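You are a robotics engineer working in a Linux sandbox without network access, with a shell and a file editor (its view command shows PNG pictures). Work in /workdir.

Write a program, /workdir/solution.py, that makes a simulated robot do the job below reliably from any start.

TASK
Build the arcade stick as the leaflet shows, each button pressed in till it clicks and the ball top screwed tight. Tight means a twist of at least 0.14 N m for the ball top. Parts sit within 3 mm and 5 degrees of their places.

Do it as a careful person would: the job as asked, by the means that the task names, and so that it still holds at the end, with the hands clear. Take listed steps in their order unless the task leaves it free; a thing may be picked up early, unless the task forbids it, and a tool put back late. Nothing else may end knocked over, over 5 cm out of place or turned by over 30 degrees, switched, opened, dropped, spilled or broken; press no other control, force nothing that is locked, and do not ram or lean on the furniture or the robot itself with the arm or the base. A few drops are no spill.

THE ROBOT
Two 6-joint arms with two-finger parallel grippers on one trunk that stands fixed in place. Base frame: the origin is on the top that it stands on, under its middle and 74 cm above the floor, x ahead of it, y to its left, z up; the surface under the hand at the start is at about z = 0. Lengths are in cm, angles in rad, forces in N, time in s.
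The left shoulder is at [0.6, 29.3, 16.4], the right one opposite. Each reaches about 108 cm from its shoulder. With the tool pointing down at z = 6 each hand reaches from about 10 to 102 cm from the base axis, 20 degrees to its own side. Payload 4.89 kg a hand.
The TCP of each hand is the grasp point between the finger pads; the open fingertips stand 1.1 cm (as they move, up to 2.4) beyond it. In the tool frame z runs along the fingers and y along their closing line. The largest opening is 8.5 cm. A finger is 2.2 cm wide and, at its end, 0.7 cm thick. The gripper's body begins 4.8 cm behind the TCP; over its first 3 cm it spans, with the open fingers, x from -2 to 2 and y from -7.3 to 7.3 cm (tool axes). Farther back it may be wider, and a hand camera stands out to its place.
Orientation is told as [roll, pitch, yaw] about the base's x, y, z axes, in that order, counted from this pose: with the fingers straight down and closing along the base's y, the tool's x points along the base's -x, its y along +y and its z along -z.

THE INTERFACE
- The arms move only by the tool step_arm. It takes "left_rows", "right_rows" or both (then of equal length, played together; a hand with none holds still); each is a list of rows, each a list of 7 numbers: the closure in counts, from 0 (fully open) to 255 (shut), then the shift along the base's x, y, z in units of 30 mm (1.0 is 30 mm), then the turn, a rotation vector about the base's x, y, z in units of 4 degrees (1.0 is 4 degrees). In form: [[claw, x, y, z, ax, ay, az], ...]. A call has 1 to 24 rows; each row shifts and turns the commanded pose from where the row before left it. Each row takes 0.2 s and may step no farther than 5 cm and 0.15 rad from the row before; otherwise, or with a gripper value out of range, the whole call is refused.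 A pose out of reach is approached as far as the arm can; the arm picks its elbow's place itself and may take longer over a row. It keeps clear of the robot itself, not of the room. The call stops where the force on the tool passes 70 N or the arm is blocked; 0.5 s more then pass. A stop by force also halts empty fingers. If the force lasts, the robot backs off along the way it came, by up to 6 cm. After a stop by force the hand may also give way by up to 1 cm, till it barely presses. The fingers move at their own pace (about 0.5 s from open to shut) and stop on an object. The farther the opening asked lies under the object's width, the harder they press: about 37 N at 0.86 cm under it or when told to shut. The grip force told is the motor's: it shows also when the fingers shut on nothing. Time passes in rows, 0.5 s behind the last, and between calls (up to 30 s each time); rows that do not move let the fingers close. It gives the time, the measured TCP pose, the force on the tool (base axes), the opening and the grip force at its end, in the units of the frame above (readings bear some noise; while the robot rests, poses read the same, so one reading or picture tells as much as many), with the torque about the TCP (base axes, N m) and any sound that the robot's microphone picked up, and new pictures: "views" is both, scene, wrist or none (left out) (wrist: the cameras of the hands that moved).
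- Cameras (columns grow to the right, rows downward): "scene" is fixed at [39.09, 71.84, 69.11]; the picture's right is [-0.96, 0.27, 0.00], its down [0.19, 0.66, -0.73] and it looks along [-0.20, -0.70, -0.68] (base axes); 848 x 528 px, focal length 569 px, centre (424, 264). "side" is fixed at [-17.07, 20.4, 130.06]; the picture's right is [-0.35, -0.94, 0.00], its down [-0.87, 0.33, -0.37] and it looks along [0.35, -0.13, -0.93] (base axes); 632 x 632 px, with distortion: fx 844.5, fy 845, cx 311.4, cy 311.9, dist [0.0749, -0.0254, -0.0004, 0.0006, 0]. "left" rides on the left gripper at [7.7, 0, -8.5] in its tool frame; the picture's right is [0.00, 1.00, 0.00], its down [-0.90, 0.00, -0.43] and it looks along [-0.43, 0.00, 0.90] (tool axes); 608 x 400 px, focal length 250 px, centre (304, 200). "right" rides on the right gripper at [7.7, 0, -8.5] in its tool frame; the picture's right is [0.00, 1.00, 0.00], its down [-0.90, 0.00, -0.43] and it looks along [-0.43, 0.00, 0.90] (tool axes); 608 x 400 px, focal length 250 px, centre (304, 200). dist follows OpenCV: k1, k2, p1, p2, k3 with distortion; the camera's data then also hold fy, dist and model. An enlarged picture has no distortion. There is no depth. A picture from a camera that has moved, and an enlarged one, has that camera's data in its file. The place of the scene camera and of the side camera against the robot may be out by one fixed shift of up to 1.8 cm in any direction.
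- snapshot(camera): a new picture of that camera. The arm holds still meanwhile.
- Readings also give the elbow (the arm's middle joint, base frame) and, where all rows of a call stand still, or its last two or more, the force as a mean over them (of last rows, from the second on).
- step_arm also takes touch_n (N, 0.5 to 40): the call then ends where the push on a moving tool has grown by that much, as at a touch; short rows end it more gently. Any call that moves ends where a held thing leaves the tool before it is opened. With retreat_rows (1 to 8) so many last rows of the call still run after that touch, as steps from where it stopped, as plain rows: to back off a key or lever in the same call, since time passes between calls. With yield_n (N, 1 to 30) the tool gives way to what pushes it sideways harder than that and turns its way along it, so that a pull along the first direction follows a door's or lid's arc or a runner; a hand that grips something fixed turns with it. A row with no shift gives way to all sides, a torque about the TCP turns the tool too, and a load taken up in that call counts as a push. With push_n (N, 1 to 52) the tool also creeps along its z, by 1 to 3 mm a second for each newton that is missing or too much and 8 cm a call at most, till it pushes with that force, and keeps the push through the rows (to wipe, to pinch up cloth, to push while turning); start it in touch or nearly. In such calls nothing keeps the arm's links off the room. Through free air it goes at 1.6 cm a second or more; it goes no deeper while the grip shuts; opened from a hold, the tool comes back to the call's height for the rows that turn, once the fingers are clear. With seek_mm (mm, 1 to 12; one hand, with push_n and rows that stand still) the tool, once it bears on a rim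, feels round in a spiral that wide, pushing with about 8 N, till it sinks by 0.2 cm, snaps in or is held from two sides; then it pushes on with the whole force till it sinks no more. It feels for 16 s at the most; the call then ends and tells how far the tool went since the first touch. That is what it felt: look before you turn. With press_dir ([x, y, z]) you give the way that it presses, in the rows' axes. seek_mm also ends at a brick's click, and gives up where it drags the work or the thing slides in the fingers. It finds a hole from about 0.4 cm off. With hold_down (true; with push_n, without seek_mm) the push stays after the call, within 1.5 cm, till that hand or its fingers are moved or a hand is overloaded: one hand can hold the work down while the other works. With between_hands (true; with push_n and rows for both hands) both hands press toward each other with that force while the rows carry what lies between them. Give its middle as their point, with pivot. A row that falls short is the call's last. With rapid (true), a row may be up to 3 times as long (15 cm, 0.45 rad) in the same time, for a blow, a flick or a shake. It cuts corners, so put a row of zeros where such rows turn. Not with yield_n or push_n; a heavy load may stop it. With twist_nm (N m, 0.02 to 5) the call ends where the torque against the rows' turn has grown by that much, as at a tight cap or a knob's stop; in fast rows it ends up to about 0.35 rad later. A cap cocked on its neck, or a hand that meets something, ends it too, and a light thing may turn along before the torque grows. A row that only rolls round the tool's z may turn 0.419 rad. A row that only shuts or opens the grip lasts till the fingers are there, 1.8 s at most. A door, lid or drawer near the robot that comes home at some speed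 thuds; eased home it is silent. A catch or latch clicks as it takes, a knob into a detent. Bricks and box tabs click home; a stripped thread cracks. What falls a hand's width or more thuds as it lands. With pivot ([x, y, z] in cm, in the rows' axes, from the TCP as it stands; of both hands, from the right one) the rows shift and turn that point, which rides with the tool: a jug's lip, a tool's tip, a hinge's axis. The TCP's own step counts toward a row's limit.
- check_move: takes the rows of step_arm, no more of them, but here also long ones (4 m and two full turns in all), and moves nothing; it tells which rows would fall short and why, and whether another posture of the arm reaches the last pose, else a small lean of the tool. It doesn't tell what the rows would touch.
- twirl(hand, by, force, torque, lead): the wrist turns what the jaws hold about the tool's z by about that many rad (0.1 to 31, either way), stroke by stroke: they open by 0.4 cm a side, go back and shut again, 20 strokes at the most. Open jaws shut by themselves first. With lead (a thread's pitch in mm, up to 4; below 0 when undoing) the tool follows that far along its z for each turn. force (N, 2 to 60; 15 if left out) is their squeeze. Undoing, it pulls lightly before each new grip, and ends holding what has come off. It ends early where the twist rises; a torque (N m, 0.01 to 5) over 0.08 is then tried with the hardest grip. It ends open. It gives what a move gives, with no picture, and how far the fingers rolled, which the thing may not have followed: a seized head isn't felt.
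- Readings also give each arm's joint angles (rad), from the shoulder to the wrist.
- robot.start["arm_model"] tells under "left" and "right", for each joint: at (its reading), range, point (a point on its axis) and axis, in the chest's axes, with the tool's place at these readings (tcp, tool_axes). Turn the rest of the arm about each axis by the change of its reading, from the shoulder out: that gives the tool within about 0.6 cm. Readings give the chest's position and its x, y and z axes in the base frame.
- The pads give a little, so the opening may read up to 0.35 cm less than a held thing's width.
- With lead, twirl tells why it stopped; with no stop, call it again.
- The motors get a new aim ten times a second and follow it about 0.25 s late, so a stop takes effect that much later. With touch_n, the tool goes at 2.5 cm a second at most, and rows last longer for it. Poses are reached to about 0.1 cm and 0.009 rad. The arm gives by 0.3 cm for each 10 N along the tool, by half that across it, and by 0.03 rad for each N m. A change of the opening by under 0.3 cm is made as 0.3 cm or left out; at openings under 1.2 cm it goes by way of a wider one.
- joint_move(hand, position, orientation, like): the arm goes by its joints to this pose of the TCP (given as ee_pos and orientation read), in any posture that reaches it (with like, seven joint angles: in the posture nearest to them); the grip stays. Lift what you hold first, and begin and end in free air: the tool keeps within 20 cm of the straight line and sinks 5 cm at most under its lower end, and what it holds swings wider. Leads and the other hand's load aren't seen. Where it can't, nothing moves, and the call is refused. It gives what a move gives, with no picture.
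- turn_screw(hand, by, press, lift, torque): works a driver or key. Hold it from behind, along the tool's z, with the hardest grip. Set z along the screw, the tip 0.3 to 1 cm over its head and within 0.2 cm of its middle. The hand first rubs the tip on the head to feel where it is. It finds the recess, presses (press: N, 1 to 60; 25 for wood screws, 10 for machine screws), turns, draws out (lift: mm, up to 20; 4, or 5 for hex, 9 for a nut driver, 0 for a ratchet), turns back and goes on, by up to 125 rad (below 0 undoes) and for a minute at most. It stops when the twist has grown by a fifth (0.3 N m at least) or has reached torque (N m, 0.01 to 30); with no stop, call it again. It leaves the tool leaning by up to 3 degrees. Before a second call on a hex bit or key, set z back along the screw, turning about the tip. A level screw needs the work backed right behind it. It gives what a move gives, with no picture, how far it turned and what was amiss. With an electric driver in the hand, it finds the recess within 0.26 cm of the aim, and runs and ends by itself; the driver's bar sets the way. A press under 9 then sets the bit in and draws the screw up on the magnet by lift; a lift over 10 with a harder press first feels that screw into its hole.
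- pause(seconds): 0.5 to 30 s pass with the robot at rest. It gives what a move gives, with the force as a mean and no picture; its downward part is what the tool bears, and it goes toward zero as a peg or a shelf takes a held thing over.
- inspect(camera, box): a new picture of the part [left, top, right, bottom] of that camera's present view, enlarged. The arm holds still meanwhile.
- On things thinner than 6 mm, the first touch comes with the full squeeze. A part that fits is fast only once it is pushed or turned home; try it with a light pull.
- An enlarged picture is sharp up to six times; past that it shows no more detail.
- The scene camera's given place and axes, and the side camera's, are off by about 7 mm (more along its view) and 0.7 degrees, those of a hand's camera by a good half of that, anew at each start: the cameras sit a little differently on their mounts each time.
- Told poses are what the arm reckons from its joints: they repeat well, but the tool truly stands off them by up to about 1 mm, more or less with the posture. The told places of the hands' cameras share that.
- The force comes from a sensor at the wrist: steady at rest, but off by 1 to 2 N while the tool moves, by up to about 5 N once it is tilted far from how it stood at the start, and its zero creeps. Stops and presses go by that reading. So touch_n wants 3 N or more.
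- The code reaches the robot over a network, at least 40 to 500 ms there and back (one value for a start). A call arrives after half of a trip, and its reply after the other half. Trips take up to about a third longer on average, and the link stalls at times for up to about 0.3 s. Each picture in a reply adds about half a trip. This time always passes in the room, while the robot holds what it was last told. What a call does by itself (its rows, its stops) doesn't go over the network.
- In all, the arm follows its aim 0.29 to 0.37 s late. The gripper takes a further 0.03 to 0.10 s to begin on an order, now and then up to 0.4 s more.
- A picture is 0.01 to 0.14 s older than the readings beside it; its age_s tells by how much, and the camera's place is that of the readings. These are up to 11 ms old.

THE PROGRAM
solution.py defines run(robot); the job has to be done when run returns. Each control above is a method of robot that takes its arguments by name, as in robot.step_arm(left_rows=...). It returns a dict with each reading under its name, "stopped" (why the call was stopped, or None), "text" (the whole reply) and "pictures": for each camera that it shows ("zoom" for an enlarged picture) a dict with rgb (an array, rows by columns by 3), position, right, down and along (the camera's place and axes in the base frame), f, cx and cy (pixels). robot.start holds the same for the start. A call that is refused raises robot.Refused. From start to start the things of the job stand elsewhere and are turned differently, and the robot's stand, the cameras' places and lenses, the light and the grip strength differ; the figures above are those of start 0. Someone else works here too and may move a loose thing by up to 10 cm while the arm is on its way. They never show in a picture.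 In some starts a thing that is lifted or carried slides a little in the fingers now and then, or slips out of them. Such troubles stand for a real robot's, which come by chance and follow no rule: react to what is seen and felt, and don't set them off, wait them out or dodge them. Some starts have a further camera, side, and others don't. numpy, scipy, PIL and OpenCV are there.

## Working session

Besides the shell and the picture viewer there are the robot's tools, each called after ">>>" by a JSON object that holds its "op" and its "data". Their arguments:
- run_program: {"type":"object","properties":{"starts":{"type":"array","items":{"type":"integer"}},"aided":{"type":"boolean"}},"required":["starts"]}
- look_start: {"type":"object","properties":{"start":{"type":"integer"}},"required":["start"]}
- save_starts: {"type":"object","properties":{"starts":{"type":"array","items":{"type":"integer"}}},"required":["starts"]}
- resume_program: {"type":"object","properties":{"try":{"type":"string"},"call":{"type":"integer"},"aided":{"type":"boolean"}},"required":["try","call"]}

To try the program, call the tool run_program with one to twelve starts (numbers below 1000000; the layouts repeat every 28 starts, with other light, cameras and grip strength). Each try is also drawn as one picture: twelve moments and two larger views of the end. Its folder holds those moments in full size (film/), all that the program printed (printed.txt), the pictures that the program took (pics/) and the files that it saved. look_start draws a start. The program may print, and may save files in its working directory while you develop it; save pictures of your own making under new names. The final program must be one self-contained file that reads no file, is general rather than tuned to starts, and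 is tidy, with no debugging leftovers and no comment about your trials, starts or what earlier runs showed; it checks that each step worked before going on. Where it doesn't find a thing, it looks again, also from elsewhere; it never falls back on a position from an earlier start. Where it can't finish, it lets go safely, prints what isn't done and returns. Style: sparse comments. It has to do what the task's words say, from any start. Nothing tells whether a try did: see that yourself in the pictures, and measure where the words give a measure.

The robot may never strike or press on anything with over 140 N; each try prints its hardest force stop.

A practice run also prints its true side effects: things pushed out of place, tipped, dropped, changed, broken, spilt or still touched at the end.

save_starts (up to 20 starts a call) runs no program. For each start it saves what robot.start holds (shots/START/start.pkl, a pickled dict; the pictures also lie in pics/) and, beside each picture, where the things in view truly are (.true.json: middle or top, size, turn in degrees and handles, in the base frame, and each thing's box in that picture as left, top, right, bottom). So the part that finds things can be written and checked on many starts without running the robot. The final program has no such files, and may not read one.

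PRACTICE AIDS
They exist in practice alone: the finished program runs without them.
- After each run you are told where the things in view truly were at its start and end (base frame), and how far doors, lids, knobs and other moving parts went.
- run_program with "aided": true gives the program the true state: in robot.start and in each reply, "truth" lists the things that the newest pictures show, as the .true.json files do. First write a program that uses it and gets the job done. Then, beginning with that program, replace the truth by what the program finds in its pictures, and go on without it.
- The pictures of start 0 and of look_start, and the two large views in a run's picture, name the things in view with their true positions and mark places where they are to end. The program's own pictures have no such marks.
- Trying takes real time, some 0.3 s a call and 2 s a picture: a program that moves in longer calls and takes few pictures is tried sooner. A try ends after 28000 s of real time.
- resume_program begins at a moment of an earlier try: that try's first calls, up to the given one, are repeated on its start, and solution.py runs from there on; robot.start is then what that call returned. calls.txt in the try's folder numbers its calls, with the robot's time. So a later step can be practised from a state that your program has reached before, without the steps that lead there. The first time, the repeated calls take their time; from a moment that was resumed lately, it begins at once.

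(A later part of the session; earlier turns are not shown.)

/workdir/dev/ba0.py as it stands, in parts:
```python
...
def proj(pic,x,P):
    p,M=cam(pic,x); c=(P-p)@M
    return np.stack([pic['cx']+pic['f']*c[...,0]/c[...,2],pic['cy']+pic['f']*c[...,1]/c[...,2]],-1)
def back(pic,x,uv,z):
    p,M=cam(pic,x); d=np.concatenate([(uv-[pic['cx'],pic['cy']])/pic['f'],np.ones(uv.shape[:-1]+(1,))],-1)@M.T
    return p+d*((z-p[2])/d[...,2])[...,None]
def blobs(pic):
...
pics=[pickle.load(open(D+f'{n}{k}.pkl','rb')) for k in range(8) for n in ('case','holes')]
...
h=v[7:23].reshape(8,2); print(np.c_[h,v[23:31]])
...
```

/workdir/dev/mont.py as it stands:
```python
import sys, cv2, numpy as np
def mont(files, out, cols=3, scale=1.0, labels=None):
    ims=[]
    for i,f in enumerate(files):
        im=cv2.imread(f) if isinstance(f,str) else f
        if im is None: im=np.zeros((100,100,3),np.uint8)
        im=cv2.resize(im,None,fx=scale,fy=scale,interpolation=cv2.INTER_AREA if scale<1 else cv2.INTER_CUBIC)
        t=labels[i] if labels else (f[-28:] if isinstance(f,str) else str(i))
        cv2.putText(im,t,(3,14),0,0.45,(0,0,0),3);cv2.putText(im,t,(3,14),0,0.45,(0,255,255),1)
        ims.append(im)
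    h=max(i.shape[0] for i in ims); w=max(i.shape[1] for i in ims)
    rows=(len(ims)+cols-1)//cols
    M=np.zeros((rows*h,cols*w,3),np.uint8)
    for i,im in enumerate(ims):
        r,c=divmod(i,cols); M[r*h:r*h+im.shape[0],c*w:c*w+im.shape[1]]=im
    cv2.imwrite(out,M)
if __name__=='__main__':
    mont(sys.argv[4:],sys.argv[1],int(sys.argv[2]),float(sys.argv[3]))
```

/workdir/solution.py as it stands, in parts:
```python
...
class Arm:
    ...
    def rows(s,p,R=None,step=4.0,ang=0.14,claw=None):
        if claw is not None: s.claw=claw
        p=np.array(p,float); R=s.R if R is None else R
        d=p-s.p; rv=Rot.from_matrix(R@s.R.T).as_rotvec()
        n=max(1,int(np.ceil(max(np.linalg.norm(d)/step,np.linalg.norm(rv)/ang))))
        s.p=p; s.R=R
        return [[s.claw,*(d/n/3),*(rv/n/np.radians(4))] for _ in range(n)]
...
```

>>> {"op": "run_program", "data": {"starts": [0], "aided": true}}

```text
start 0: the program ran to its end; ended at 131 s after 137 calls; force stops 0; side effects: none; picture: runs/005_start0/film.png
truly, at the start (base frame, cm): arcade stick case middle [26.9, 6.9, 4.3], turned -91.0 degrees; shaft sleeve middle [28.7, 40.6, 1.6], turned -168.0 degrees; dust washer middle [25.0, 32.8, 1.7], turned -90.0 degrees; large red button middle [31.4, -19.0, 1.9], turned -88.0 degrees; large yellow button middle [31.5, -24.6, 1.9], turned -88.0 degrees; large green button middle [25.4, -13.5, 1.9], turned -88.0 degrees; large blue button middle [25.7, -24.7, 1.9], turned -88.0 degrees; large orange button middle [25.6, -19.1, 1.9], turned -88.0 degrees; large purple button middle [31.2, -13.4, 1.9], turned -88.0 degrees; small white button middle [31.0, 30.0, 1.9], turned -90.0 degrees; small teal button middle [23.3, 37.9, 1.9],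 turned -88.0 degrees; ball top middle [25.0, 27.6, 2.3], turned -90.0 degrees; game board middle [58.0, 23.0, 58.6], turned -90.0 degrees; arcade stick leaflet middle [52.7, 15.5, 13.3], turned -86.0 degrees; heat sink middle [58.0, 25.0, 58.5], turned -90.0 degrees; button tray middle [28.8, -19.0, 1.5], turned -88.0 degrees
truly, at the end (base frame, cm): arcade stick case middle [26.9, 6.9, 4.3], turned -91.0 degrees; shaft sleeve middle [28.7, 40.6, 1.6], turned -168.0 degrees; dust washer middle [25.0, 32.8, 1.7], turned -90.0 degrees; large red button middle [31.4, -19.0, 1.9], turned -88.0 degrees; large yellow button middle [31.5, -24.6, 1.9], turned -88.0 degrees; large green button middle [25.4, -13.5, 1.9], turned -88.0 degrees; large blue button middle [25.7, -24.7, 1.9], turned -88.0 degrees; large orange button middle [25.6, -19.1, 1.9], turned -88.0 degrees; large purple button middle [31.2, -13.4, 1.9], turned -88.0 degrees; small white button middle [31.0, 30.0, 1.9], turned -90.0 degrees; small teal button middle [23.3, 37.9, 1.9], turned -88.0 degrees; ball top middle [25.0, 27.6, 2.3], turned -90.0 degrees; lever tray middle [28.0, 33.0, 1.5], turned -90.0 degrees; arcade stick leaflet middle [52.7, 15.5, 13.3], turned -86.0 degrees; orange t-shirt middle [29.8, -43.0, 3.0], its own corners (two of the hem, then the upper outer ends) [[22.1, -41.0, 0.2], [28.8, -45.9, 0.5], [28.6, -51.6, 0.1], [24.3, -34.1, 0.1]], the middle of its top edge [39.6, -45.5, 0.9], 18% lying open; game board middle [58.0, 23.0, 58.6], turned -90.0 degrees
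 clear posture reaches the last pose from here; it does with the tool turned by [0.175, 0.192, 0.0] rad about the base a
   1.6 left hand would fall short: row 2 (row 2: the arm would meet the robot's body; short by 6.7 cm and 0.0 rad; no clear posture reaches the last pose from here; it does with the tool turned by [0.192, 0.192, 0.0] rad about the base a
   2.3 left hand would fall short: row 2 (row 2: the arm would meet the robot's body; short by 4.1 cm and 0.0 rad; no clear posture reaches the last pose from here; it does with the tool turned by [0.175, -0.192, 0.0] rad about the base 
(20, 38, 15) 
   -2.3 left hand would fall short: row 2 (row 2: the arm would meet the robot's body; short by 3.7 cm and 0.0 rad; no clear posture reaches the last pose from here; it does with the tool turned by [0.175, 0.192, 0.0] rad about the base a
   -1.6 left hand would fall short: row 2 (row 2: the arm would meet the robot's body; short by 7.2 cm and 0.0 rad; no clear posture reaches the last pose from here; it does with the tool turned by [0.367, 0.367, 0.0] rad about the base a
   -0.8 left hand would fall short: row 2 (row 2: the arm would meet the robot's body; short by 6.7 cm and 0.0 rad; no clear posture reaches the last pose from here; it does with the tool turned by [0.384, 0.367, 0.0] rad about the base a
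   0.0 left hand would fall short: row 2 (row 2: the arm would meet the robot's body; short by 4.3 cm and 0.0 rad; no clear posture reaches the last pose from here; it does with the tool turned by [0.192, 0.192, 0.0] rad about the base a
   0.8 left hand would fall short: row 2 (row 2: the arm would meet the robot's body; short by 3.4 cm and 0.0 rad; no clear posture reaches the last pose from here; it does with the tool turned by [0.0, 0.262, 0.0] rad about the base axe
   1.6 left hand would fall short: row 2 (row 2: the arm would meet the robot's body; short by 7.2 cm and 0.0 rad; no clear posture reaches the last pose from here; it does with the tool turned by [0.0, 0.524, 0.0] rad about the base axe
   2.3 left hand would fall short: row 2 (row 2: the arm would meet the robot's body; short by 6.7 cm and 0.0 rad; no clear posture reaches the last pose from here; it does with the tool turned by [0.384, 0.349, 0.0] rad about the base a
(20, 33, 25) 
   -2.3 every row is in reach
   -1.6 every row is in reach
   -0.8 every row is in reach
   0.0 every row is in reach
   0.8 every row is in reach
   1.6 every row is in reach
   2.3 every row is in reach
```

```bash
cd /workdir; D=runs/005_start0; cut -c1-150 $D/printed.txt | sed 's/left hand would fall short: row 2 (row 2: the arm would//; s/; no clear.*//; s/every row is in reach/ok/' | awk '/^   /{printf "%s |", $0; next}{printf "\n%s",$0}' | sed 's/meet the robot.s body; short by//g; s/cm and 0.0 rad//g; s/  */ /g';  python3 dev/mont.py view/a.png 3 1 $D/large?.png $D/full?.png
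```

```text
0 8.5 [38.46, 27.95, 1.07] [0.3, -0.4, 1.5] [38.46, 27.95, 1.07] [0.2, -0.6, 1.4] stopped in row 17 (left hand): the force on the tool changed by as m
60 6.51 [38.46, 28.03, 1.77] [0.0, -0.4, 1.4] [38.46, 28.03, 1.77] [0.0, -0.5, 1.2] stopped in row 13 (left hand): the force on the tool changed by as
100 5.19 [38.56, 28.01, 2.05] [-0.3, -0.5, 0.7] [38.56, 28.01, 2.05] [-0.3, -0.6, 0.6] stopped in row 10 (left hand): the force on the tool changed by
130 4.21 [38.46, 28.03, 2.22] [-0.3, -0.3, 1.2] [38.46, 28.03, 2.22] [-0.5, -0.4, 1.1] stopped in row 10 (left hand): the force on the tool changed by
160 3.2 [38.52, 28.01, 2.35] [-0.5, -0.8, 0.9] [38.53, 28.01, 2.35] [-0.6, -0.9, 0.2] stopped in row 9 (left hand): the force on the tool changed by a
190 2.18 [38.52, 27.94, 2.4] [0.2, -0.9, 0.9] [38.52, 27.94, 2.4] [0.2, -0.5, 0.8] stopped in row 8 (left hand): the force on the tool changed by as m
220 1.21 [38.45, 28.03, 2.44] [-0.3, -1.1, 0.9] [38.45, 28.03, 2.44] [-0.6, -1.0, 1.1] stopped in row 8 (left hand): the force on the tool changed by 
255 0.0 [38.55, 27.99, 2.38] [-0.5, -0.7, 1.1] [38.55, 27.99, 2.38] [-0.4, -0.8, 0.9] stopped in row 8 (left hand): the force on the tool changed by a
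t: 62.0
left_ee_pos: [38.55, 27.99, 2.38]
left_orientation: [0.0, 0.0, 0.0]
left_force: [-0.5, -0.7, 1.1]
left_torque: [0.08, -0.08, 0.01]
left_width: 0.0
left_gripper_force: 28.8
left_joint angles: [0.017, 0.014, 0.0, 2.525, 2.539, 1.571, 0.017]
left_elbow: [6.6, 41.3, 58.91]
right_ee_pos: [32.98, -47.95, 32.99]
right_orientation: [0.0, 0.0, 0.0]
right_force: [0.2, 0.3, 0.0]
right_torque: [-0.05, 0.04, 0.0]
right_width: 8.5
right_gripper_force: 0.0
right_joint angles: [-0.724, -0.616, 0.0, 2.032, 1.414, 1.571, -0.724]
right_elbow: [-11.89, -25.21, 51.1]
left joints allow a turn about the tool's z of: [2.967, -2.967]
chest position: [0.01, -0.01, 16.4]
chest axes: [[1.0, 0.0, 0.0], [0.0, 1.0, 0.0], [0.0, 0.0, 1.0]]
stopped in row 8 (left hand): the force on the tool changed by as much as was asked; the commanded pose now lies on the row's line, as far along as th
255 0.0 [32.01, 0.0, 7.59] [-0.2, -0.3, 1.3] [32.01, 0.01, 7.6] [-0.4, -0.1, 1.1] stopped in row 12 (left hand): the force on the tool changed by as m
{'stopped': None, 'text': 'ok', 'every row is in reach': '', 'truth': [{'name': 'arcade stick case', 'centre': [26.9, 6.9, 4.3], 's
(14, 0, 7) -2.3 ok | -1.6 ok | -0.8 ok | 0.0 ok | 0.8 ok | 1.6 ok | 2.3 left hand would fall short: row 2 (row 2: joint 6 at its end (1 is at the shoulder); short by 13.5 cm and 0.017 rad; another posture of the arm |
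(14, 12, 7) -2.3 ok | -1.6 ok | -0.8 ok | 0.0 ok | 0.8 ok | 1.6 ok | 2.3 left hand would fall short: row 2 (row 2: joint 6 at its end (1 is at the shoulder); short by 3.8 ; another posture of the arm re |
(14, -12, 7) -2.3 ok | -1.6 ok | -0.8 ok | 0.0 ok | 0.8 ok | 1.6 meet the other arm; short by 0.6 | 2.3 left hand would fall short: row 2 (row 2: joint 6 at its end (1 is at the shoulder); short by 23.2 ; another posture of the arm r |
(20, 30, 4) -2.3 3.4 | -1.6 4.1 | -0.8 3.4 | 0.0 6.6 | 0.8 3.4 | 1.6 4.2 | 2.3 3.4 |
(20, 38, 4) -2.3 8.6 | -1.6 11.8 | -0.8 10.3 | 0.0 11.6 | 0.8 10.1 | 1.6 11.8 | 2.3 10.6 |
(22, 46, 4) -2.3 11.5 | -1.6 15.3 | -0.8 15.0 | 0.0 14.1 | 0.8 14.1 | 1.6 15.3 | 2.3 15.2 |
(25, 38, 4) -2.3 3.7 | -1.6 3.7 | -0.8 3.7 | 0.0 7.2 | 0.8 5.9 | 1.6 3.7 | 2.3 3.7 |
(25, 45, 4) -2.3 5.0 | -1.6 5.0 | -0.8 10.0 | 0.0 9.7 | 0.8 10.9 | 1.6 5.0 | 2.3 10.2 |
(25, -42, 4) -2.3 meet the other arm; short by 18.9 | -1.6 meet the other arm; short by 20.0 | -0.8 meet the other arm; short by 21.9 | 0.0 meet the other arm; short by 22.4 | 0.8 meet the other arm; short by 25.2 | 1.6 meet the other arm; short by 20.0 | 2.3 left hand would fall short: row 2 (row 2: joint 6 at its end (1 is at the shoulder); short by 45.8 cm and 0.017 rad |
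(16, 28, 4) -2.3 4.9 | -1.6 6.7 | -0.8 5.6 | 0.0 8.1 | 0.8 4.7 | 1.6 6.7 | 2.3 4.1 |
(20, 38, 15) -2.3 3.7 | -1.6 7.2 | -0.8 6.7 | 0.0 4.3 | 0.8 3.4 | 1.6 7.2 | 2.3 6.7 |
(20, 33, 25) -2.3 ok | -1.6 ok | -0.8 ok | 0.0 ok | 0.8 ok | 1.6 ok | 2.3 ok |
```

View /workdir/view/a.png

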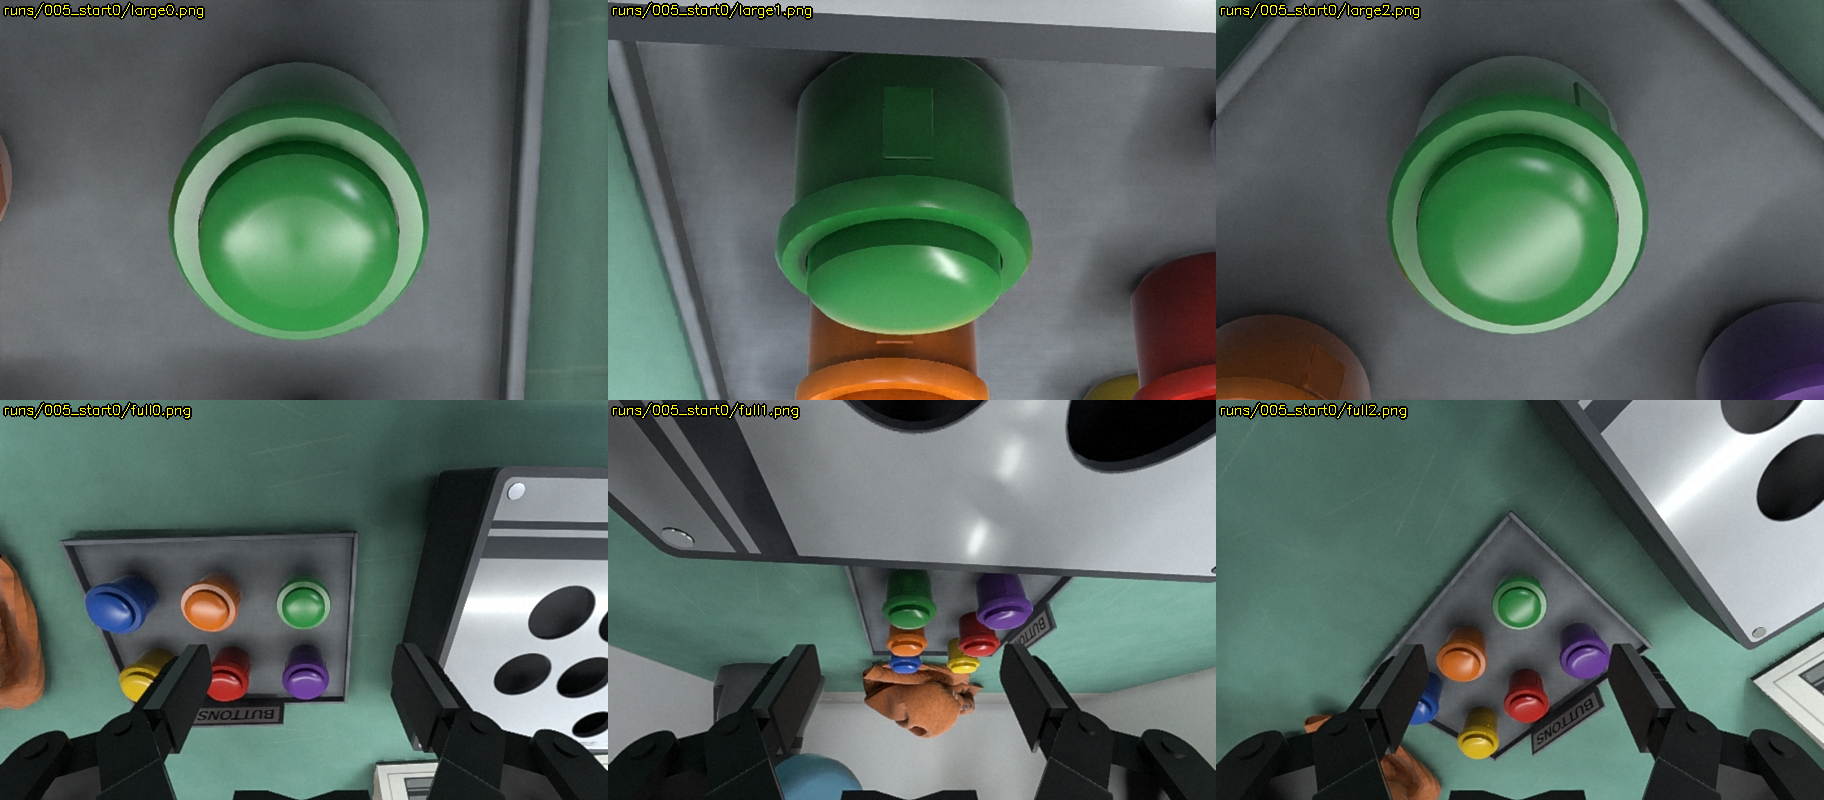

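```bash
cd /workdir; cat > dev/ba1.py <<'E'
exec(open('dev/ba0.py').read().split('def res(')[0])
LAY=np.array([[-1.4,5.7],[1.9,5.7],[4.2,2.0],[7.8,1.8],[0.7,0.8],[3.8,-1.8],[7.4,-2.0],[0.3,-3.0]])
def rot(t): return np.array([[np.cos(t),-np.sin(t)],[np.sin(t),np.cos(t)]])
RAD=np.array([1.2,1.2]+[1.5]*6)
def res(v):
    x=v[:6]; h=v[6:8]+(LAY+v[10:26].reshape(8,2))@rot(v[8]).T
    out=[v[10:26]*W0]
    for i,j,e in obs:
        W=back(pics[i],x,e,5.2)[:,:2]
        out.append(np.linalg.norm(W-h[j],axis=1)-RAD[j]-v[9]*20/pics[i]['f']-v[26])
    return np.concatenate(out)
np.set_printoptions(precision=4,suppress=True)
for W0 in (0.1,100):
    s=least_squares(res,np.r_[np.zeros(6),26.9,6.9,np.radians(-91),0,np.zeros(16),0],loss='linear'); v=s.x
    print(v[:10],np.degrees(v[8]),v[26],np.sqrt((res(v)**2).mean())); print(LAY+v[10:26].reshape(8,2))
x=v[:6]; pickle.dump(x,open('dev/cal0.pkl','wb'))
E
python3 dev/ba1.py | tail -18
cat > dev/ov.py <<'E'
import sys; sys.path.insert(0,'dev')
exec(open('dev/ba0.py').read().split('def blobs(')[0])
from mont import mont
x=pickle.load(open('dev/cal0.pkl','rb'))
a=np.linspace(0,2*np.pi,60,endpoint=False)
def ov(f,c,circles,sc=1.5):
    pic=pickle.load(open(f,'rb')); im=cv2.resize(pic['rgb'][...,::-1],None,fx=sc,fy=sc,interpolation=cv2.INTER_CUBIC)
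    im=(255*(im/255.)**0.7).astype(np.uint8)
    for k,(r,z) in enumerate(circles):
        P=np.c_[c[0]+r*np.cos(a),c[1]+r*np.sin(a),np.full(len(a),z)]
        for u in proj(pic,x,P)*sc: cv2.circle(im,(int(u[0]),int(u[1])),1,[(0,0,255),(0,255,255),(255,0,255),(255,255,0),(255,0,0)][k%5],-1)
    return im
if __name__=='__main__':
    C=[(1.44,0.4),(1.6,2.7),(1.6,3.0),(1.2,3.35)]
    ims=[ov(f'runs/005_start0/large{k}.pkl',(25.42,-13.52),C) for k in range(2)]
    C=[(1.14,0.4),(1.3,2.7),(1.3,3.0),(0.9,3.35)]
    ims+=[ov('runs/004_start0/side_small_white_button.pkl',(31,30),C)]
    C=[(.65,0.4),(.65,2.8),(.5,2.8)]
    ims+=[ov('runs/004_start0/side_shaft_sleeve.pkl',(28.7,40.6),C)]
    mont(ims,'view/a.png',2)
E
python3 dev/ov.py
```

```text
[[-1.3927  5.6637]
 [ 1.8904  5.6518]
 [ 4.197   1.9771]
 [ 7.7725  1.7746]
 [ 0.7224  0.8316]
 [ 3.8062 -1.7828]
 [ 7.375  -1.9826]
 [ 0.3291 -2.9334]]
[ 0.0934  0.1396  0.9791  0.0038  0.0017  0.0071 26.8598  6.8767 -1.5901
 -0.5819] -91.10346449736578 -0.003918385698989222 0.024222360551881927
[[-1.4008  5.6999]
 [ 1.8993  5.6995]
 [ 4.2002  1.9994]
 [ 7.8003  1.7994]
 [ 0.7001  0.8011]
 [ 3.8004 -1.8002]
 [ 7.4003 -2.0002]
 [ 0.3002 -2.9989]]
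```

View /workdir/view/a.png

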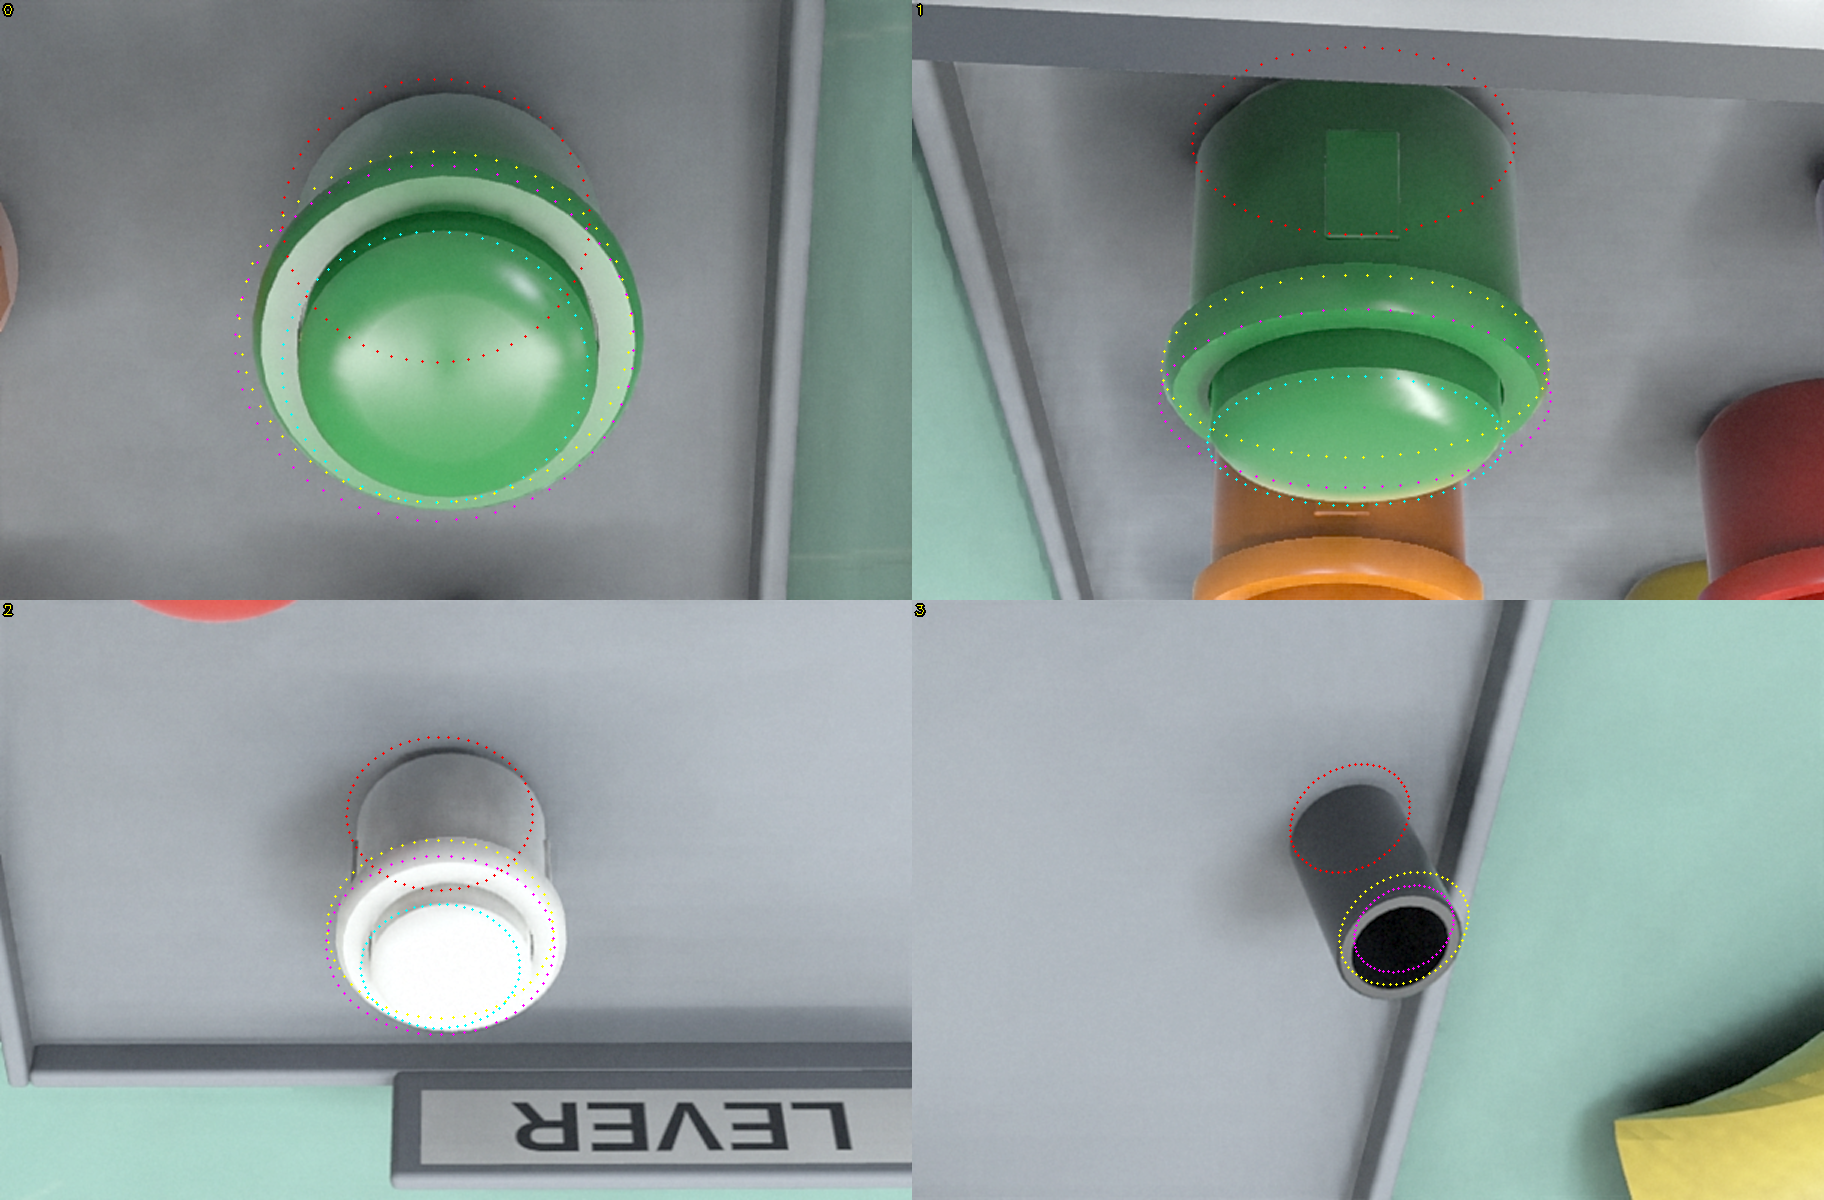

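```bash
cd /workdir; cat > dev/base.py <<'E'
import numpy as np, cv2, pickle
from scipy.spatial.transform import Rotation as Rot
R0=np.diag([-1.,1.,-1.])
def rpy(o): return Rot.from_euler('xyz',o).as_matrix()
def counts(w): return int(round(np.clip((8.5-w)/8.5*257,0,255)))
def tip(w): return np.interp(w,[0,1.2,2.2,3.2,4.2,5.2,6.5,8.5],[2.4,2.43,2.4,2.34,2.22,2.05,1.77,1.07])
class Arm:
    def __init__(s,robot,name):
        s.r=robot; s.n=name; s.read(robot.start); s.claw=0
    def read(s,o):
        s.o=o; n=s.n
        s.p=np.array(o[n+'_ee_pos'],float); s.R=rpy(o[n+'_orientation']); s.w=o[n+'_width']; s.f=np.array(o[n+'_force']); return o
    def step(s,rows,**kw):
        while rows:
            o=s.read(s.r.step_arm(**{s.n+'_rows':[[float(x) for x in r] for r in rows[:24]]},**kw)); rows=rows[24:]
            if o['stopped']: break
        return o
    def go(s,p,R=None,step=4.0,claw=None,**kw):
        if claw is not None: s.claw=claw
        p=np.array(p,float); R=s.R if R is None else R
        d=p-s.p; rv=Rot.from_matrix(R@s.R.T).as_rotvec()
        n=max(1,int(np.ceil(max(np.linalg.norm(d)/step,np.linalg.norm(rv)/0.14))))
        o=s.step([[s.claw,*(d/n/3),*(rv/n/np.radians(4))] for _ in range(n)],**kw)
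        if o['stopped'] and 'touch_n' not in kw: print('STOP',o['stopped'])
        return o
    def fine(s,p,R=None):
        R=s.R if R is None else R
        s.go(p,R)
        for i in range(4):
            if np.linalg.norm(s.p-p)<0.025: break
            s.go(p,R)
    def grip(s,claw):
        s.claw=claw; return s.step([[claw,0,0,0,0,0,0]])
    def say(s,t):
        o=s.o; n=s.n
        extra=[l for l in o['text'].split('\n') if not l.startswith(('left_','right_','chest','t:','left joints','right joints'))]
        print(t,s.p,o[n+'_orientation'],'F',s.f,'T',o[n+'_torque'],'w',s.w,o[n+'_gripper_force'],[e[:200] for e in extra])
def save(name,pic):
    pickle.dump(pic,open(name+'.pkl','wb')); cv2.imwrite(name+'.png',pic['rgb'][...,::-1])
def project(pic,P):
    d=np.asarray(P,float)-pic['position']; z=d@pic['along']
    return np.stack([pic['cx']+pic['f']*(d@pic['right'])/z,pic['cy']+pic['f']*(d@pic['down'])/z],-1)
def zoom(robot,cam,pic,P,w,name):
    u,v=project(pic,P); h=w*400/608
    b=[int(round(x)) for x in (u-w/2,v-h/2,u+w/2,v+h/2)]
    try:
        o=robot.inspect(camera=cam,box=b); save(name,o['pictures']['zoom']); return o
    except robot.Refused as e: print(name,e)
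def shot(robot,cam,name,box=(184,180,424,338)):
    o=robot.inspect(camera=cam,box=list(box)); save(name,o['pictures']['zoom']); return o
def truth(o,n):
    for t in o.get('truth',[]):
        if t['name']==n: print('   truth',n,t['centre'],t['yaw'],t['tilt'],t['foot_top_z'])
CAM=np.array([7.7,0,-8.5]); AL=np.array([-0.43,0,0.903])
def aim(P,R,dist):
    M=R@R0
    return np.array(P)-M@AL*dist-M@CAM
I=np.eye(3)
E
cat dev/base.py > solution.py; cat >> solution.py <<'E'
def run(robot):
    L=Arm(robot,'left'); Rr=Arm(robot,'right')
    Rr.go([20,-29,60]); Rr.say('park'); L.read(Rr.o)
    H=np.array([[28.79,2.62],[28.54,-0.99],[27.68,6.16],[24.99,3.07]])
    P=np.array([25.45,-13.43])
    L.go([*P,14],I,claw=counts(4.4)); L.fine([*P,7.5],I); shot(robot,'left','s0')
    zg=2.2+tip(3.2)
    L.go([*P,zg],I,touch_n=5); L.say('down')
    L.grip(255); L.say('grip'); shot(robot,'left','s1')
    L.go([*P,14]); L.say('lift'); truth(shot(robot,'left','s2'),'large green button')
    z0=zg-0.4+5.2
    for d in [(0.2,0),(0.15,0),(0.1,0),(0.05,0),(0,0),(-.05,0),(-0.1,0),(-0.15,0),(-0.2,0),(0,0.2),(0,0.15),(0,0.1),(0,-0.1),(0,-0.15),(0,-0.2)]:
        q=H[1]+d
        if L.p[2]>13: L.go([*q,14])
        L.fine([*q,z0+0.4],I); a=L.p.copy()
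        L.go([*q,z0-1.0],step=0.1,touch_n=4); print(d,a,'depth',round(z0-L.p[2],2),L.p,L.f)
        L.go([*L.p[:2],z0+0.4])
    q=H[1]
    L.fine([*q,z0+0.4],I);truth(shot(robot,'left','s3'),'large green button')
    L.go([*q,z0-1.7],step=0.1,touch_n=4); L.say('in')
    truth(shot(robot,'left','s4'),'large green button')
    L.grip(counts(4.2)); L.say('open')
    L.go([*q,z0+1.5]); truth(shot(robot,'left','s5'),'large green button')
    L.grip(255)
    for t in [4,8,8,8,8,8]:
        L.go([*q,L.p[2]-2.4],step=0.1,touch_n=t); L.say('press')
        if L.f[2]>35: break
    L.go([*q,z0+3]); truth(shot(robot,'left','s6'),'large green button')
E
```

```text
(no output)
```

>>> {"op": "run_program", "data": {"starts": [0], "aided": true}}

```text
start 0: the program ran to its end; ended at 187 s after 131 calls; force stops 0; side effects: none; picture: runs/006_start0/film.png
truly, at the start (base frame, cm): arcade stick case middle [26.9, 6.9, 4.3], turned -91.0 degrees; shaft sleeve middle [28.7, 40.6, 1.6], turned -168.0 degrees; dust washer middle [25.0, 32.8, 1.7], turned -90.0 degrees; large red button middle [31.4, -19.0, 1.9], turned -88.0 degrees; large yellow button middle [31.5, -24.6, 1.9], turned -88.0 degrees; large green button middle [25.4, -13.5, 1.9], turned -88.0 degrees; large blue button middle [25.7, -24.7, 1.9], turned -88.0 degrees; large orange button middle [25.6, -19.1, 1.9], turned -88.0 degrees; large purple button middle [31.2, -13.4, 1.9], turned -88.0 degrees; small white button middle [31.0, 30.0, 1.9], turned -90.0 degrees; small teal button middle [23.3, 37.9, 1.9], turned -88.0 degrees; ball top middle [25.0, 27.6, 2.3], turned -90.0 degrees; game board middle [58.0, 23.0, 58.6], turned -90.0 degrees; arcade stick leaflet middle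 [52.7, 15.5, 13.3], turned -86.0 degrees; heat sink middle [58.0, 25.0, 58.5], turned -90.0 degrees; button tray middle [28.8, -19.0, 1.5], turned -88.0 degrees
truly, at the end (base frame, cm): arcade stick case middle [26.9, 6.9, 4.3], turned -91.0 degrees; shaft sleeve middle [28.7, 40.6, 1.6], turned -168.0 degrees; dust washer middle [25.0, 32.8, 1.7], turned -90.0 degrees; large red button middle [31.4, -19.0, 1.9], turned -88.0 degrees; large yellow button middle [31.5, -24.6, 1.9], turned -88.0 degrees; large green button middle [28.6, -1.3, 4.6], turned -93.0 degrees; large blue button middle [25.7, -24.7, 1.9], turned -88.0 degrees; large orange button middle [25.6, -19.1, 1.9], turned -88.0 degrees; large purple button middle [31.2, -13.4, 1.9], turned -88.0 degrees; small white button middle [31.0, 30.0, 1.9], turned -90.0 degrees; small teal button middle [23.3, 37.9, 1.9], turned -88.0 degrees; ball top middle [25.0, 27.6, 2.3], turned -90.0 degrees; button tray middle [28.8, -19.0, 1.5], turned -88.0 degrees; arcade stick leaflet middle [52.7, 15.5, 13.3], turned -86.0 degrees; lever tray middle [28.0, 33.0, 1.5], turned -90.0 degrees; orange t-shirt middle [29.8, -43.0, 3.0], its own corners (two of the hem, then the upper outer ends) [[22.1, -41.0, 0.2], [28.8, -45.9, 0.5], [28.6, -51.6, 0.1], [24.3, -34.1, 0.1]], the middle of its top edge [39.6, -45.5, 0.9], 18% lying open
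] [-0.3 -0.8  1.1]
(0, -0.1) [28.5  -1.02  9.69] depth 0.22 [28.56 -1.21  9.12] [ 0.7 -2.2 -0.3]
(0, -0.15) [28.51 -1.17  9.78] depth 0.32 [28.57 -1.22  9.02] [ 0.6 -1.6  0.9]
(0, -0.2) [28.46 -1.24  9.67] depth 1.02 [28.6  -1.19  8.32] [-0.3 -0.6  0.7]
   truth large green button [28.6, -1.0, 7.2] -89.0 0 [5.6, 8.7]
in [28.54 -1.1   9.27] [-0.007, -0.002, 0.007] F [-0.6 -0.6  0.9] T [-0.04, -0.09, 0.0] w 3.24 36.8 ["stopped in row 7 (left hand): the force on the tool changed by as much as was asked; the commanded pose now lies on the row's line, as far along as the tool got"]
   truth large green button [28.6, -1.1, 6.7] -89.0 0 [5.1, 8.2]
open [28.54 -1.09  9.28] [-0.005, -0.002, 0.007] F [-0.7  0.1  0.7] T [-0.01, -0.11, 0.0] w 4.21 0.1 []
   truth large green button [28.6, -1.2, 4.7] -93.0 0 [3.1, 6.2]
press [28.53 -0.95  8.61] [-0.005, -0.002, 0.007] F [-0.5 -0.6  1.8] T [0.07, -0.07, 0.02] w 0.0 21.1 ["stopped in row 24 (left hand): the force on the tool changed by as much as was asked; the commanded pose now lies on the row's line, as far along as the tool got"]
press [28.54 -0.96  8.61] [-0.005, -0.002, 0.007] F [-0.7 -0.2  2.5] T [0.05, -0.06, 0.01] w 0.0 25.3 ["stopped in row 5 (left hand): the force on the tool changed by as much as was asked; the commanded pose now lies on the row's line, as far along as the tool got"]
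press [28.51 -0.91  8.54] [-0.005, -0.002, 0.007] F [-0.4 -0.7  0.5] T [0.08, -0.06, 0.02] w 0.0 21.0 ['heard: snap', "stopped in row 5 (left hand): the force on the tool changed by as much as was asked; the commanded pose now lies on the row's line, as far along as the tool got"]
press [28.52 -0.91  8.49] [-0.005, -0.002, 0.007] F [-0.4 -0.8  1.1] T [0.12, -0.08, 0.02] w 0.0 20.9 ["stopped in row 5 (left hand): the force on the tool changed by as much as was asked; the commanded pose now lies on the row's line, as far along as the tool got"]
press [28.52 -0.95  8.5 ] [-0.005, -0.002, 0.007] F [-0.7 -0.7  1.2] T [0.07, -0.11, 0.02] w 0.0 21.2 ["stopped in row 5 (left hand): the force on the tool changed by as much as was asked; the commanded pose now lies on the row's line, as far along as the tool got"]
press [28.52 -0.95  8.51] [-0.005, -0.002, 0.007] F [-0.5 -0.9  0.9] T [0.1, -0.07, 0.01] w 0.0 21.7 ["stopped in row 5 (left hand): the force on the tool changed by as much as was asked; the commanded pose now lies on the row's line, as far along as the tool got"]
   truth large green button [28.6, -1.3, 4.6] -93.0 0 [3.0, 6.1]
```

```bash
cd /workdir; D=runs/006_start0; cut -c1-150 $D/printed.txt | head -21;  python3 dev/mont.py view/a.png 3 1 $D/s[0-25-6].png $D/s4.png
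```

```text
park [ 20.04 -28.93  60.02] [0.003, -0.005, 0.0] F [ 0.2  0.1 -0.2] T [-0.02, 0.05, -0.01] w 8.5 0.1 []
down [ 25.38 -13.48   4.55] [-0.005, 0.0, 0.002] F [-0.3 -0.5  0.3] T [0.07, -0.05, 0.01] w 4.37 0.0 []
grip [ 25.38 -13.48   4.59] [-0.005, -0.002, 0.002] F [-0.1 -0.5  0.9] T [0.08, -0.03, 0.01] w 3.24 37.1 []
lift [ 25.47 -13.41  14.04] [-0.003, 0.0, 0.002] F [ 0.  -0.1  0.2] T [0.0, 0.0, -0.01] w 3.24 36.5 []
   truth large green button [25.5, -13.4, 11.4] -89.0 0 [9.8, 13.0]
(0.2, 0) [28.73 -0.99  9.72] depth -0.05 [28.74 -0.99  9.39] [-0.5  0.1  1. ]
(0.15, 0) [28.62 -0.98  9.75] depth -0.03 [28.66 -0.97  9.37] [ 0.  -0.4  1.4]
(0.1, 0) [28.64 -0.97  9.75] depth -0.04 [28.66 -0.99  9.38] [-0.3 -0.3  1.1]
(0.05, 0) [28.55 -1.08  9.77] depth -0.02 [28.56 -0.97  9.36] [-0.3 -0.4  0.9]
(0, 0) [28.47 -0.96  9.74] depth -0.03 [28.5  -0.98  9.37] [ 0.2 -0.6  0.8]
(-0.05, 0) [28.49 -0.98  9.73] depth -0.03 [28.51 -1.    9.37] [-0.2 -0.2  0.9]
(-0.1, 0) [28.5  -1.    9.82] depth -0.05 [28.5  -0.97  9.39] [ 0.1 -0.8  1.3]
(-0.15, 0) [28.41 -0.93  9.77] depth -0.05 [28.4  -0.95  9.39] [ 0.2 -1.1  0.7]
(-0.2, 0) [28.3  -0.99  9.68] depth -0.03 [28.32 -1.    9.37] [-0.2 -0.2  1.2]
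(0, 0.2) [28.58 -0.75  9.73] depth -0.04 [28.51 -0.8   9.38] [-0.6 -0.5  0.9]
(0, 0.15) [28.57 -0.91  9.77] depth -0.02 [28.59 -0.95  9.36] [-0.3  0.   1.4]
(0, 0.1) [28.5  -0.9   9.74] depth -0.05 [28.52 -0.91  9.39] [-0.3 -0.8  1.1]
(0, -0.1) [28.5  -1.02  9.69] depth 0.22 [28.56 -1.21  9.12] [ 0.7 -2.2 -0.3]
(0, -0.15) [28.51 -1.17  9.78] depth 0.32 [28.57 -1.22  9.02] [ 0.6 -1.6  0.9]
(0, -0.2) [28.46 -1.24  9.67] depth 1.02 [28.6  -1.19  8.32] [-0.3 -0.6  0.7]
   truth large green button [28.6, -1.0, 7.2] -89.0 0 [5.6, 8.7]
```

View /workdir/view/a.png

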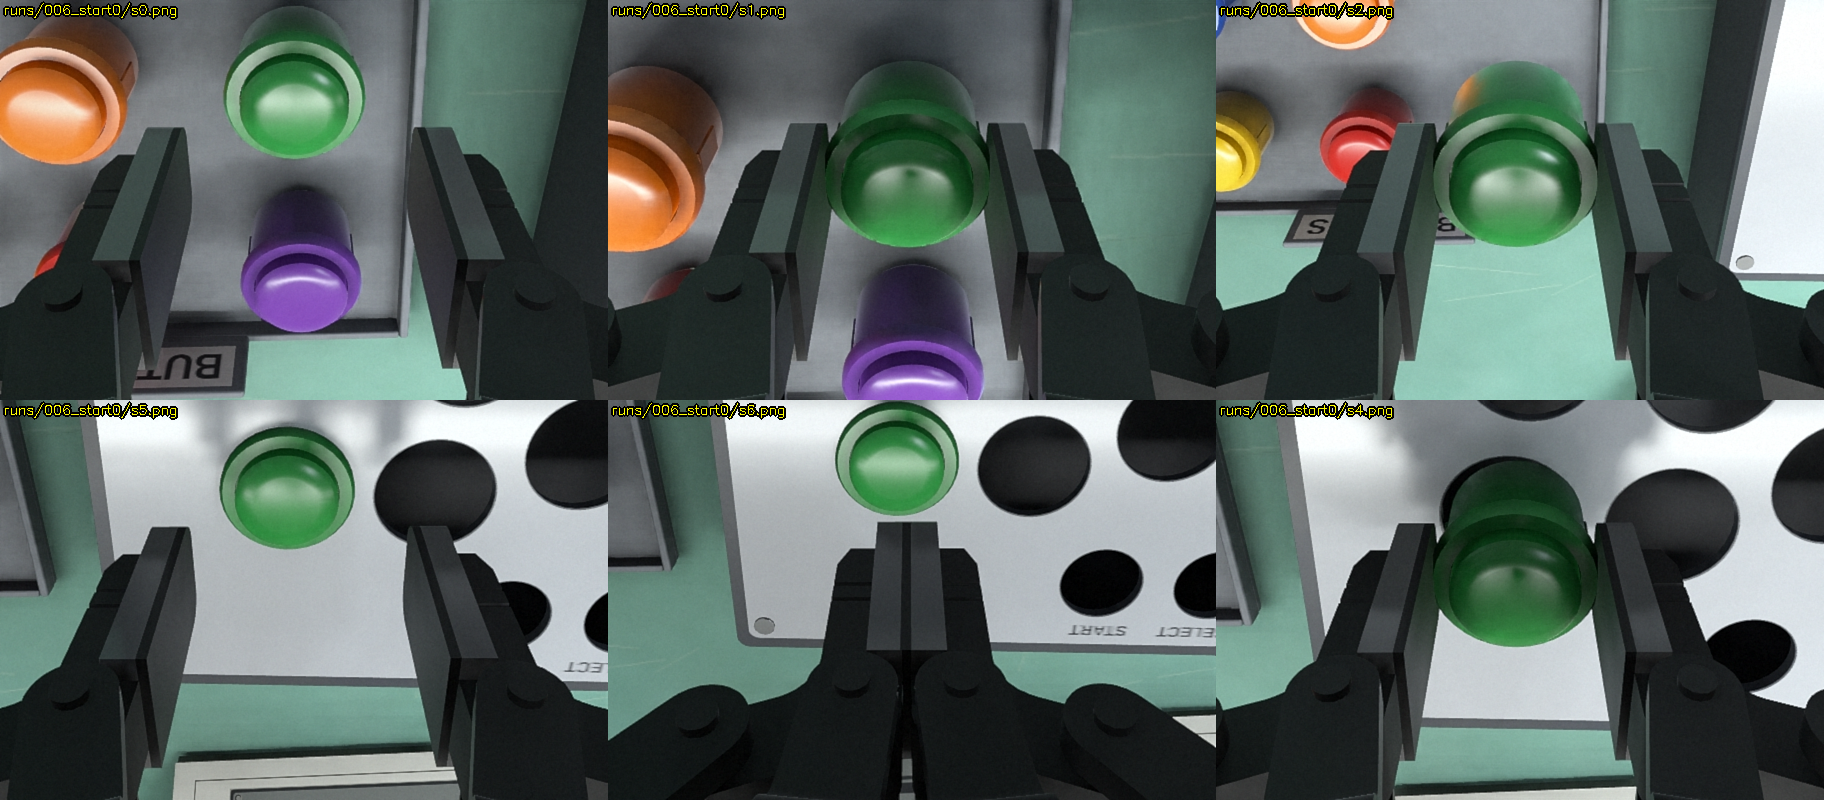

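```bash
cd /workdir; cat dev/base.py > solution.py; cat >> solution.py <<'E'
def run(robot):
    T={t['name']:t for t in robot.start['truth']}
    L=Arm(robot,'left'); Rr=Arm(robot,'right')
    Rr.go([20,-29,60]); L.read(Rr.o)
    c=np.array(T['arcade stick case']['centre']); th=np.radians(T['arcade stick case']['yaw'])
    c[:2]+=3.3*np.array([np.cos(th),np.sin(th)])+np.array([-np.sin(th),np.cos(th)]); c[2]=5.2
    k=0
    for dx,dy,z,yaw in [(0,0,30,0),(4,0,11,0),(4,12,20,0),(4,-12,20,0),(-6,0,20,0),(10,0,22,0),(0,3,14,1.5),(0,-3,14,-1.5),(6,3,22,1.5),(0,0,14,-2.4)]:
        o=L.go([c[0]+dx,c[1]+dy,z],rpy([0,0,yaw]),views='wrist')
        o=robot.snapshot(camera='left')
        pic=o['pictures']['left']; save('case%d'%k,pic)
        zoom(robot,'left',pic,c,min(380,int(250*21/(z+3))),'holes%d'%k)
        k+=1
    L.go([28,0,12],I); L.go([28,0,12],I)
    cmd=L.p.copy()
    for d in [(0,0,0),(.05,0,0),(.05,0,0),(.05,0,0),(.05,0,0),(-.05,0,0),(-.05,0,0),(-.05,0,0),(-.05,0,0),(0,.05,0),(0,.05,0),(0,.05,0),(0,.05,0),(0,-.05,0),(0,-.05,0),(0,-.05,0),(0,-.05,0),(0,0,-1),(0,0,-1),(0,0,1),(0,0,1),(0,0,-1),(0,0,0),(.02,0,-.5),(.02,0,-.5),(0,0,1),(-.1,0,-.5),(0,.1,-.5),(0,0,2),(2,0,0),(0,0,-1),(-2,0,0),(0,0,-1),(0,2,1),(0,0,-1),(0,-2,1),(0,0,-1)]:
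        cmd+=d
        L.step([[0,*(np.array(d)/3),0,0,0]]); a=L.p-cmd
        L.read(robot.pause(seconds=0.5))
        print(d,np.round(a,2),np.round(L.p-cmd,2),L.o['left_orientation'])
E
```

```text
(no output)
```

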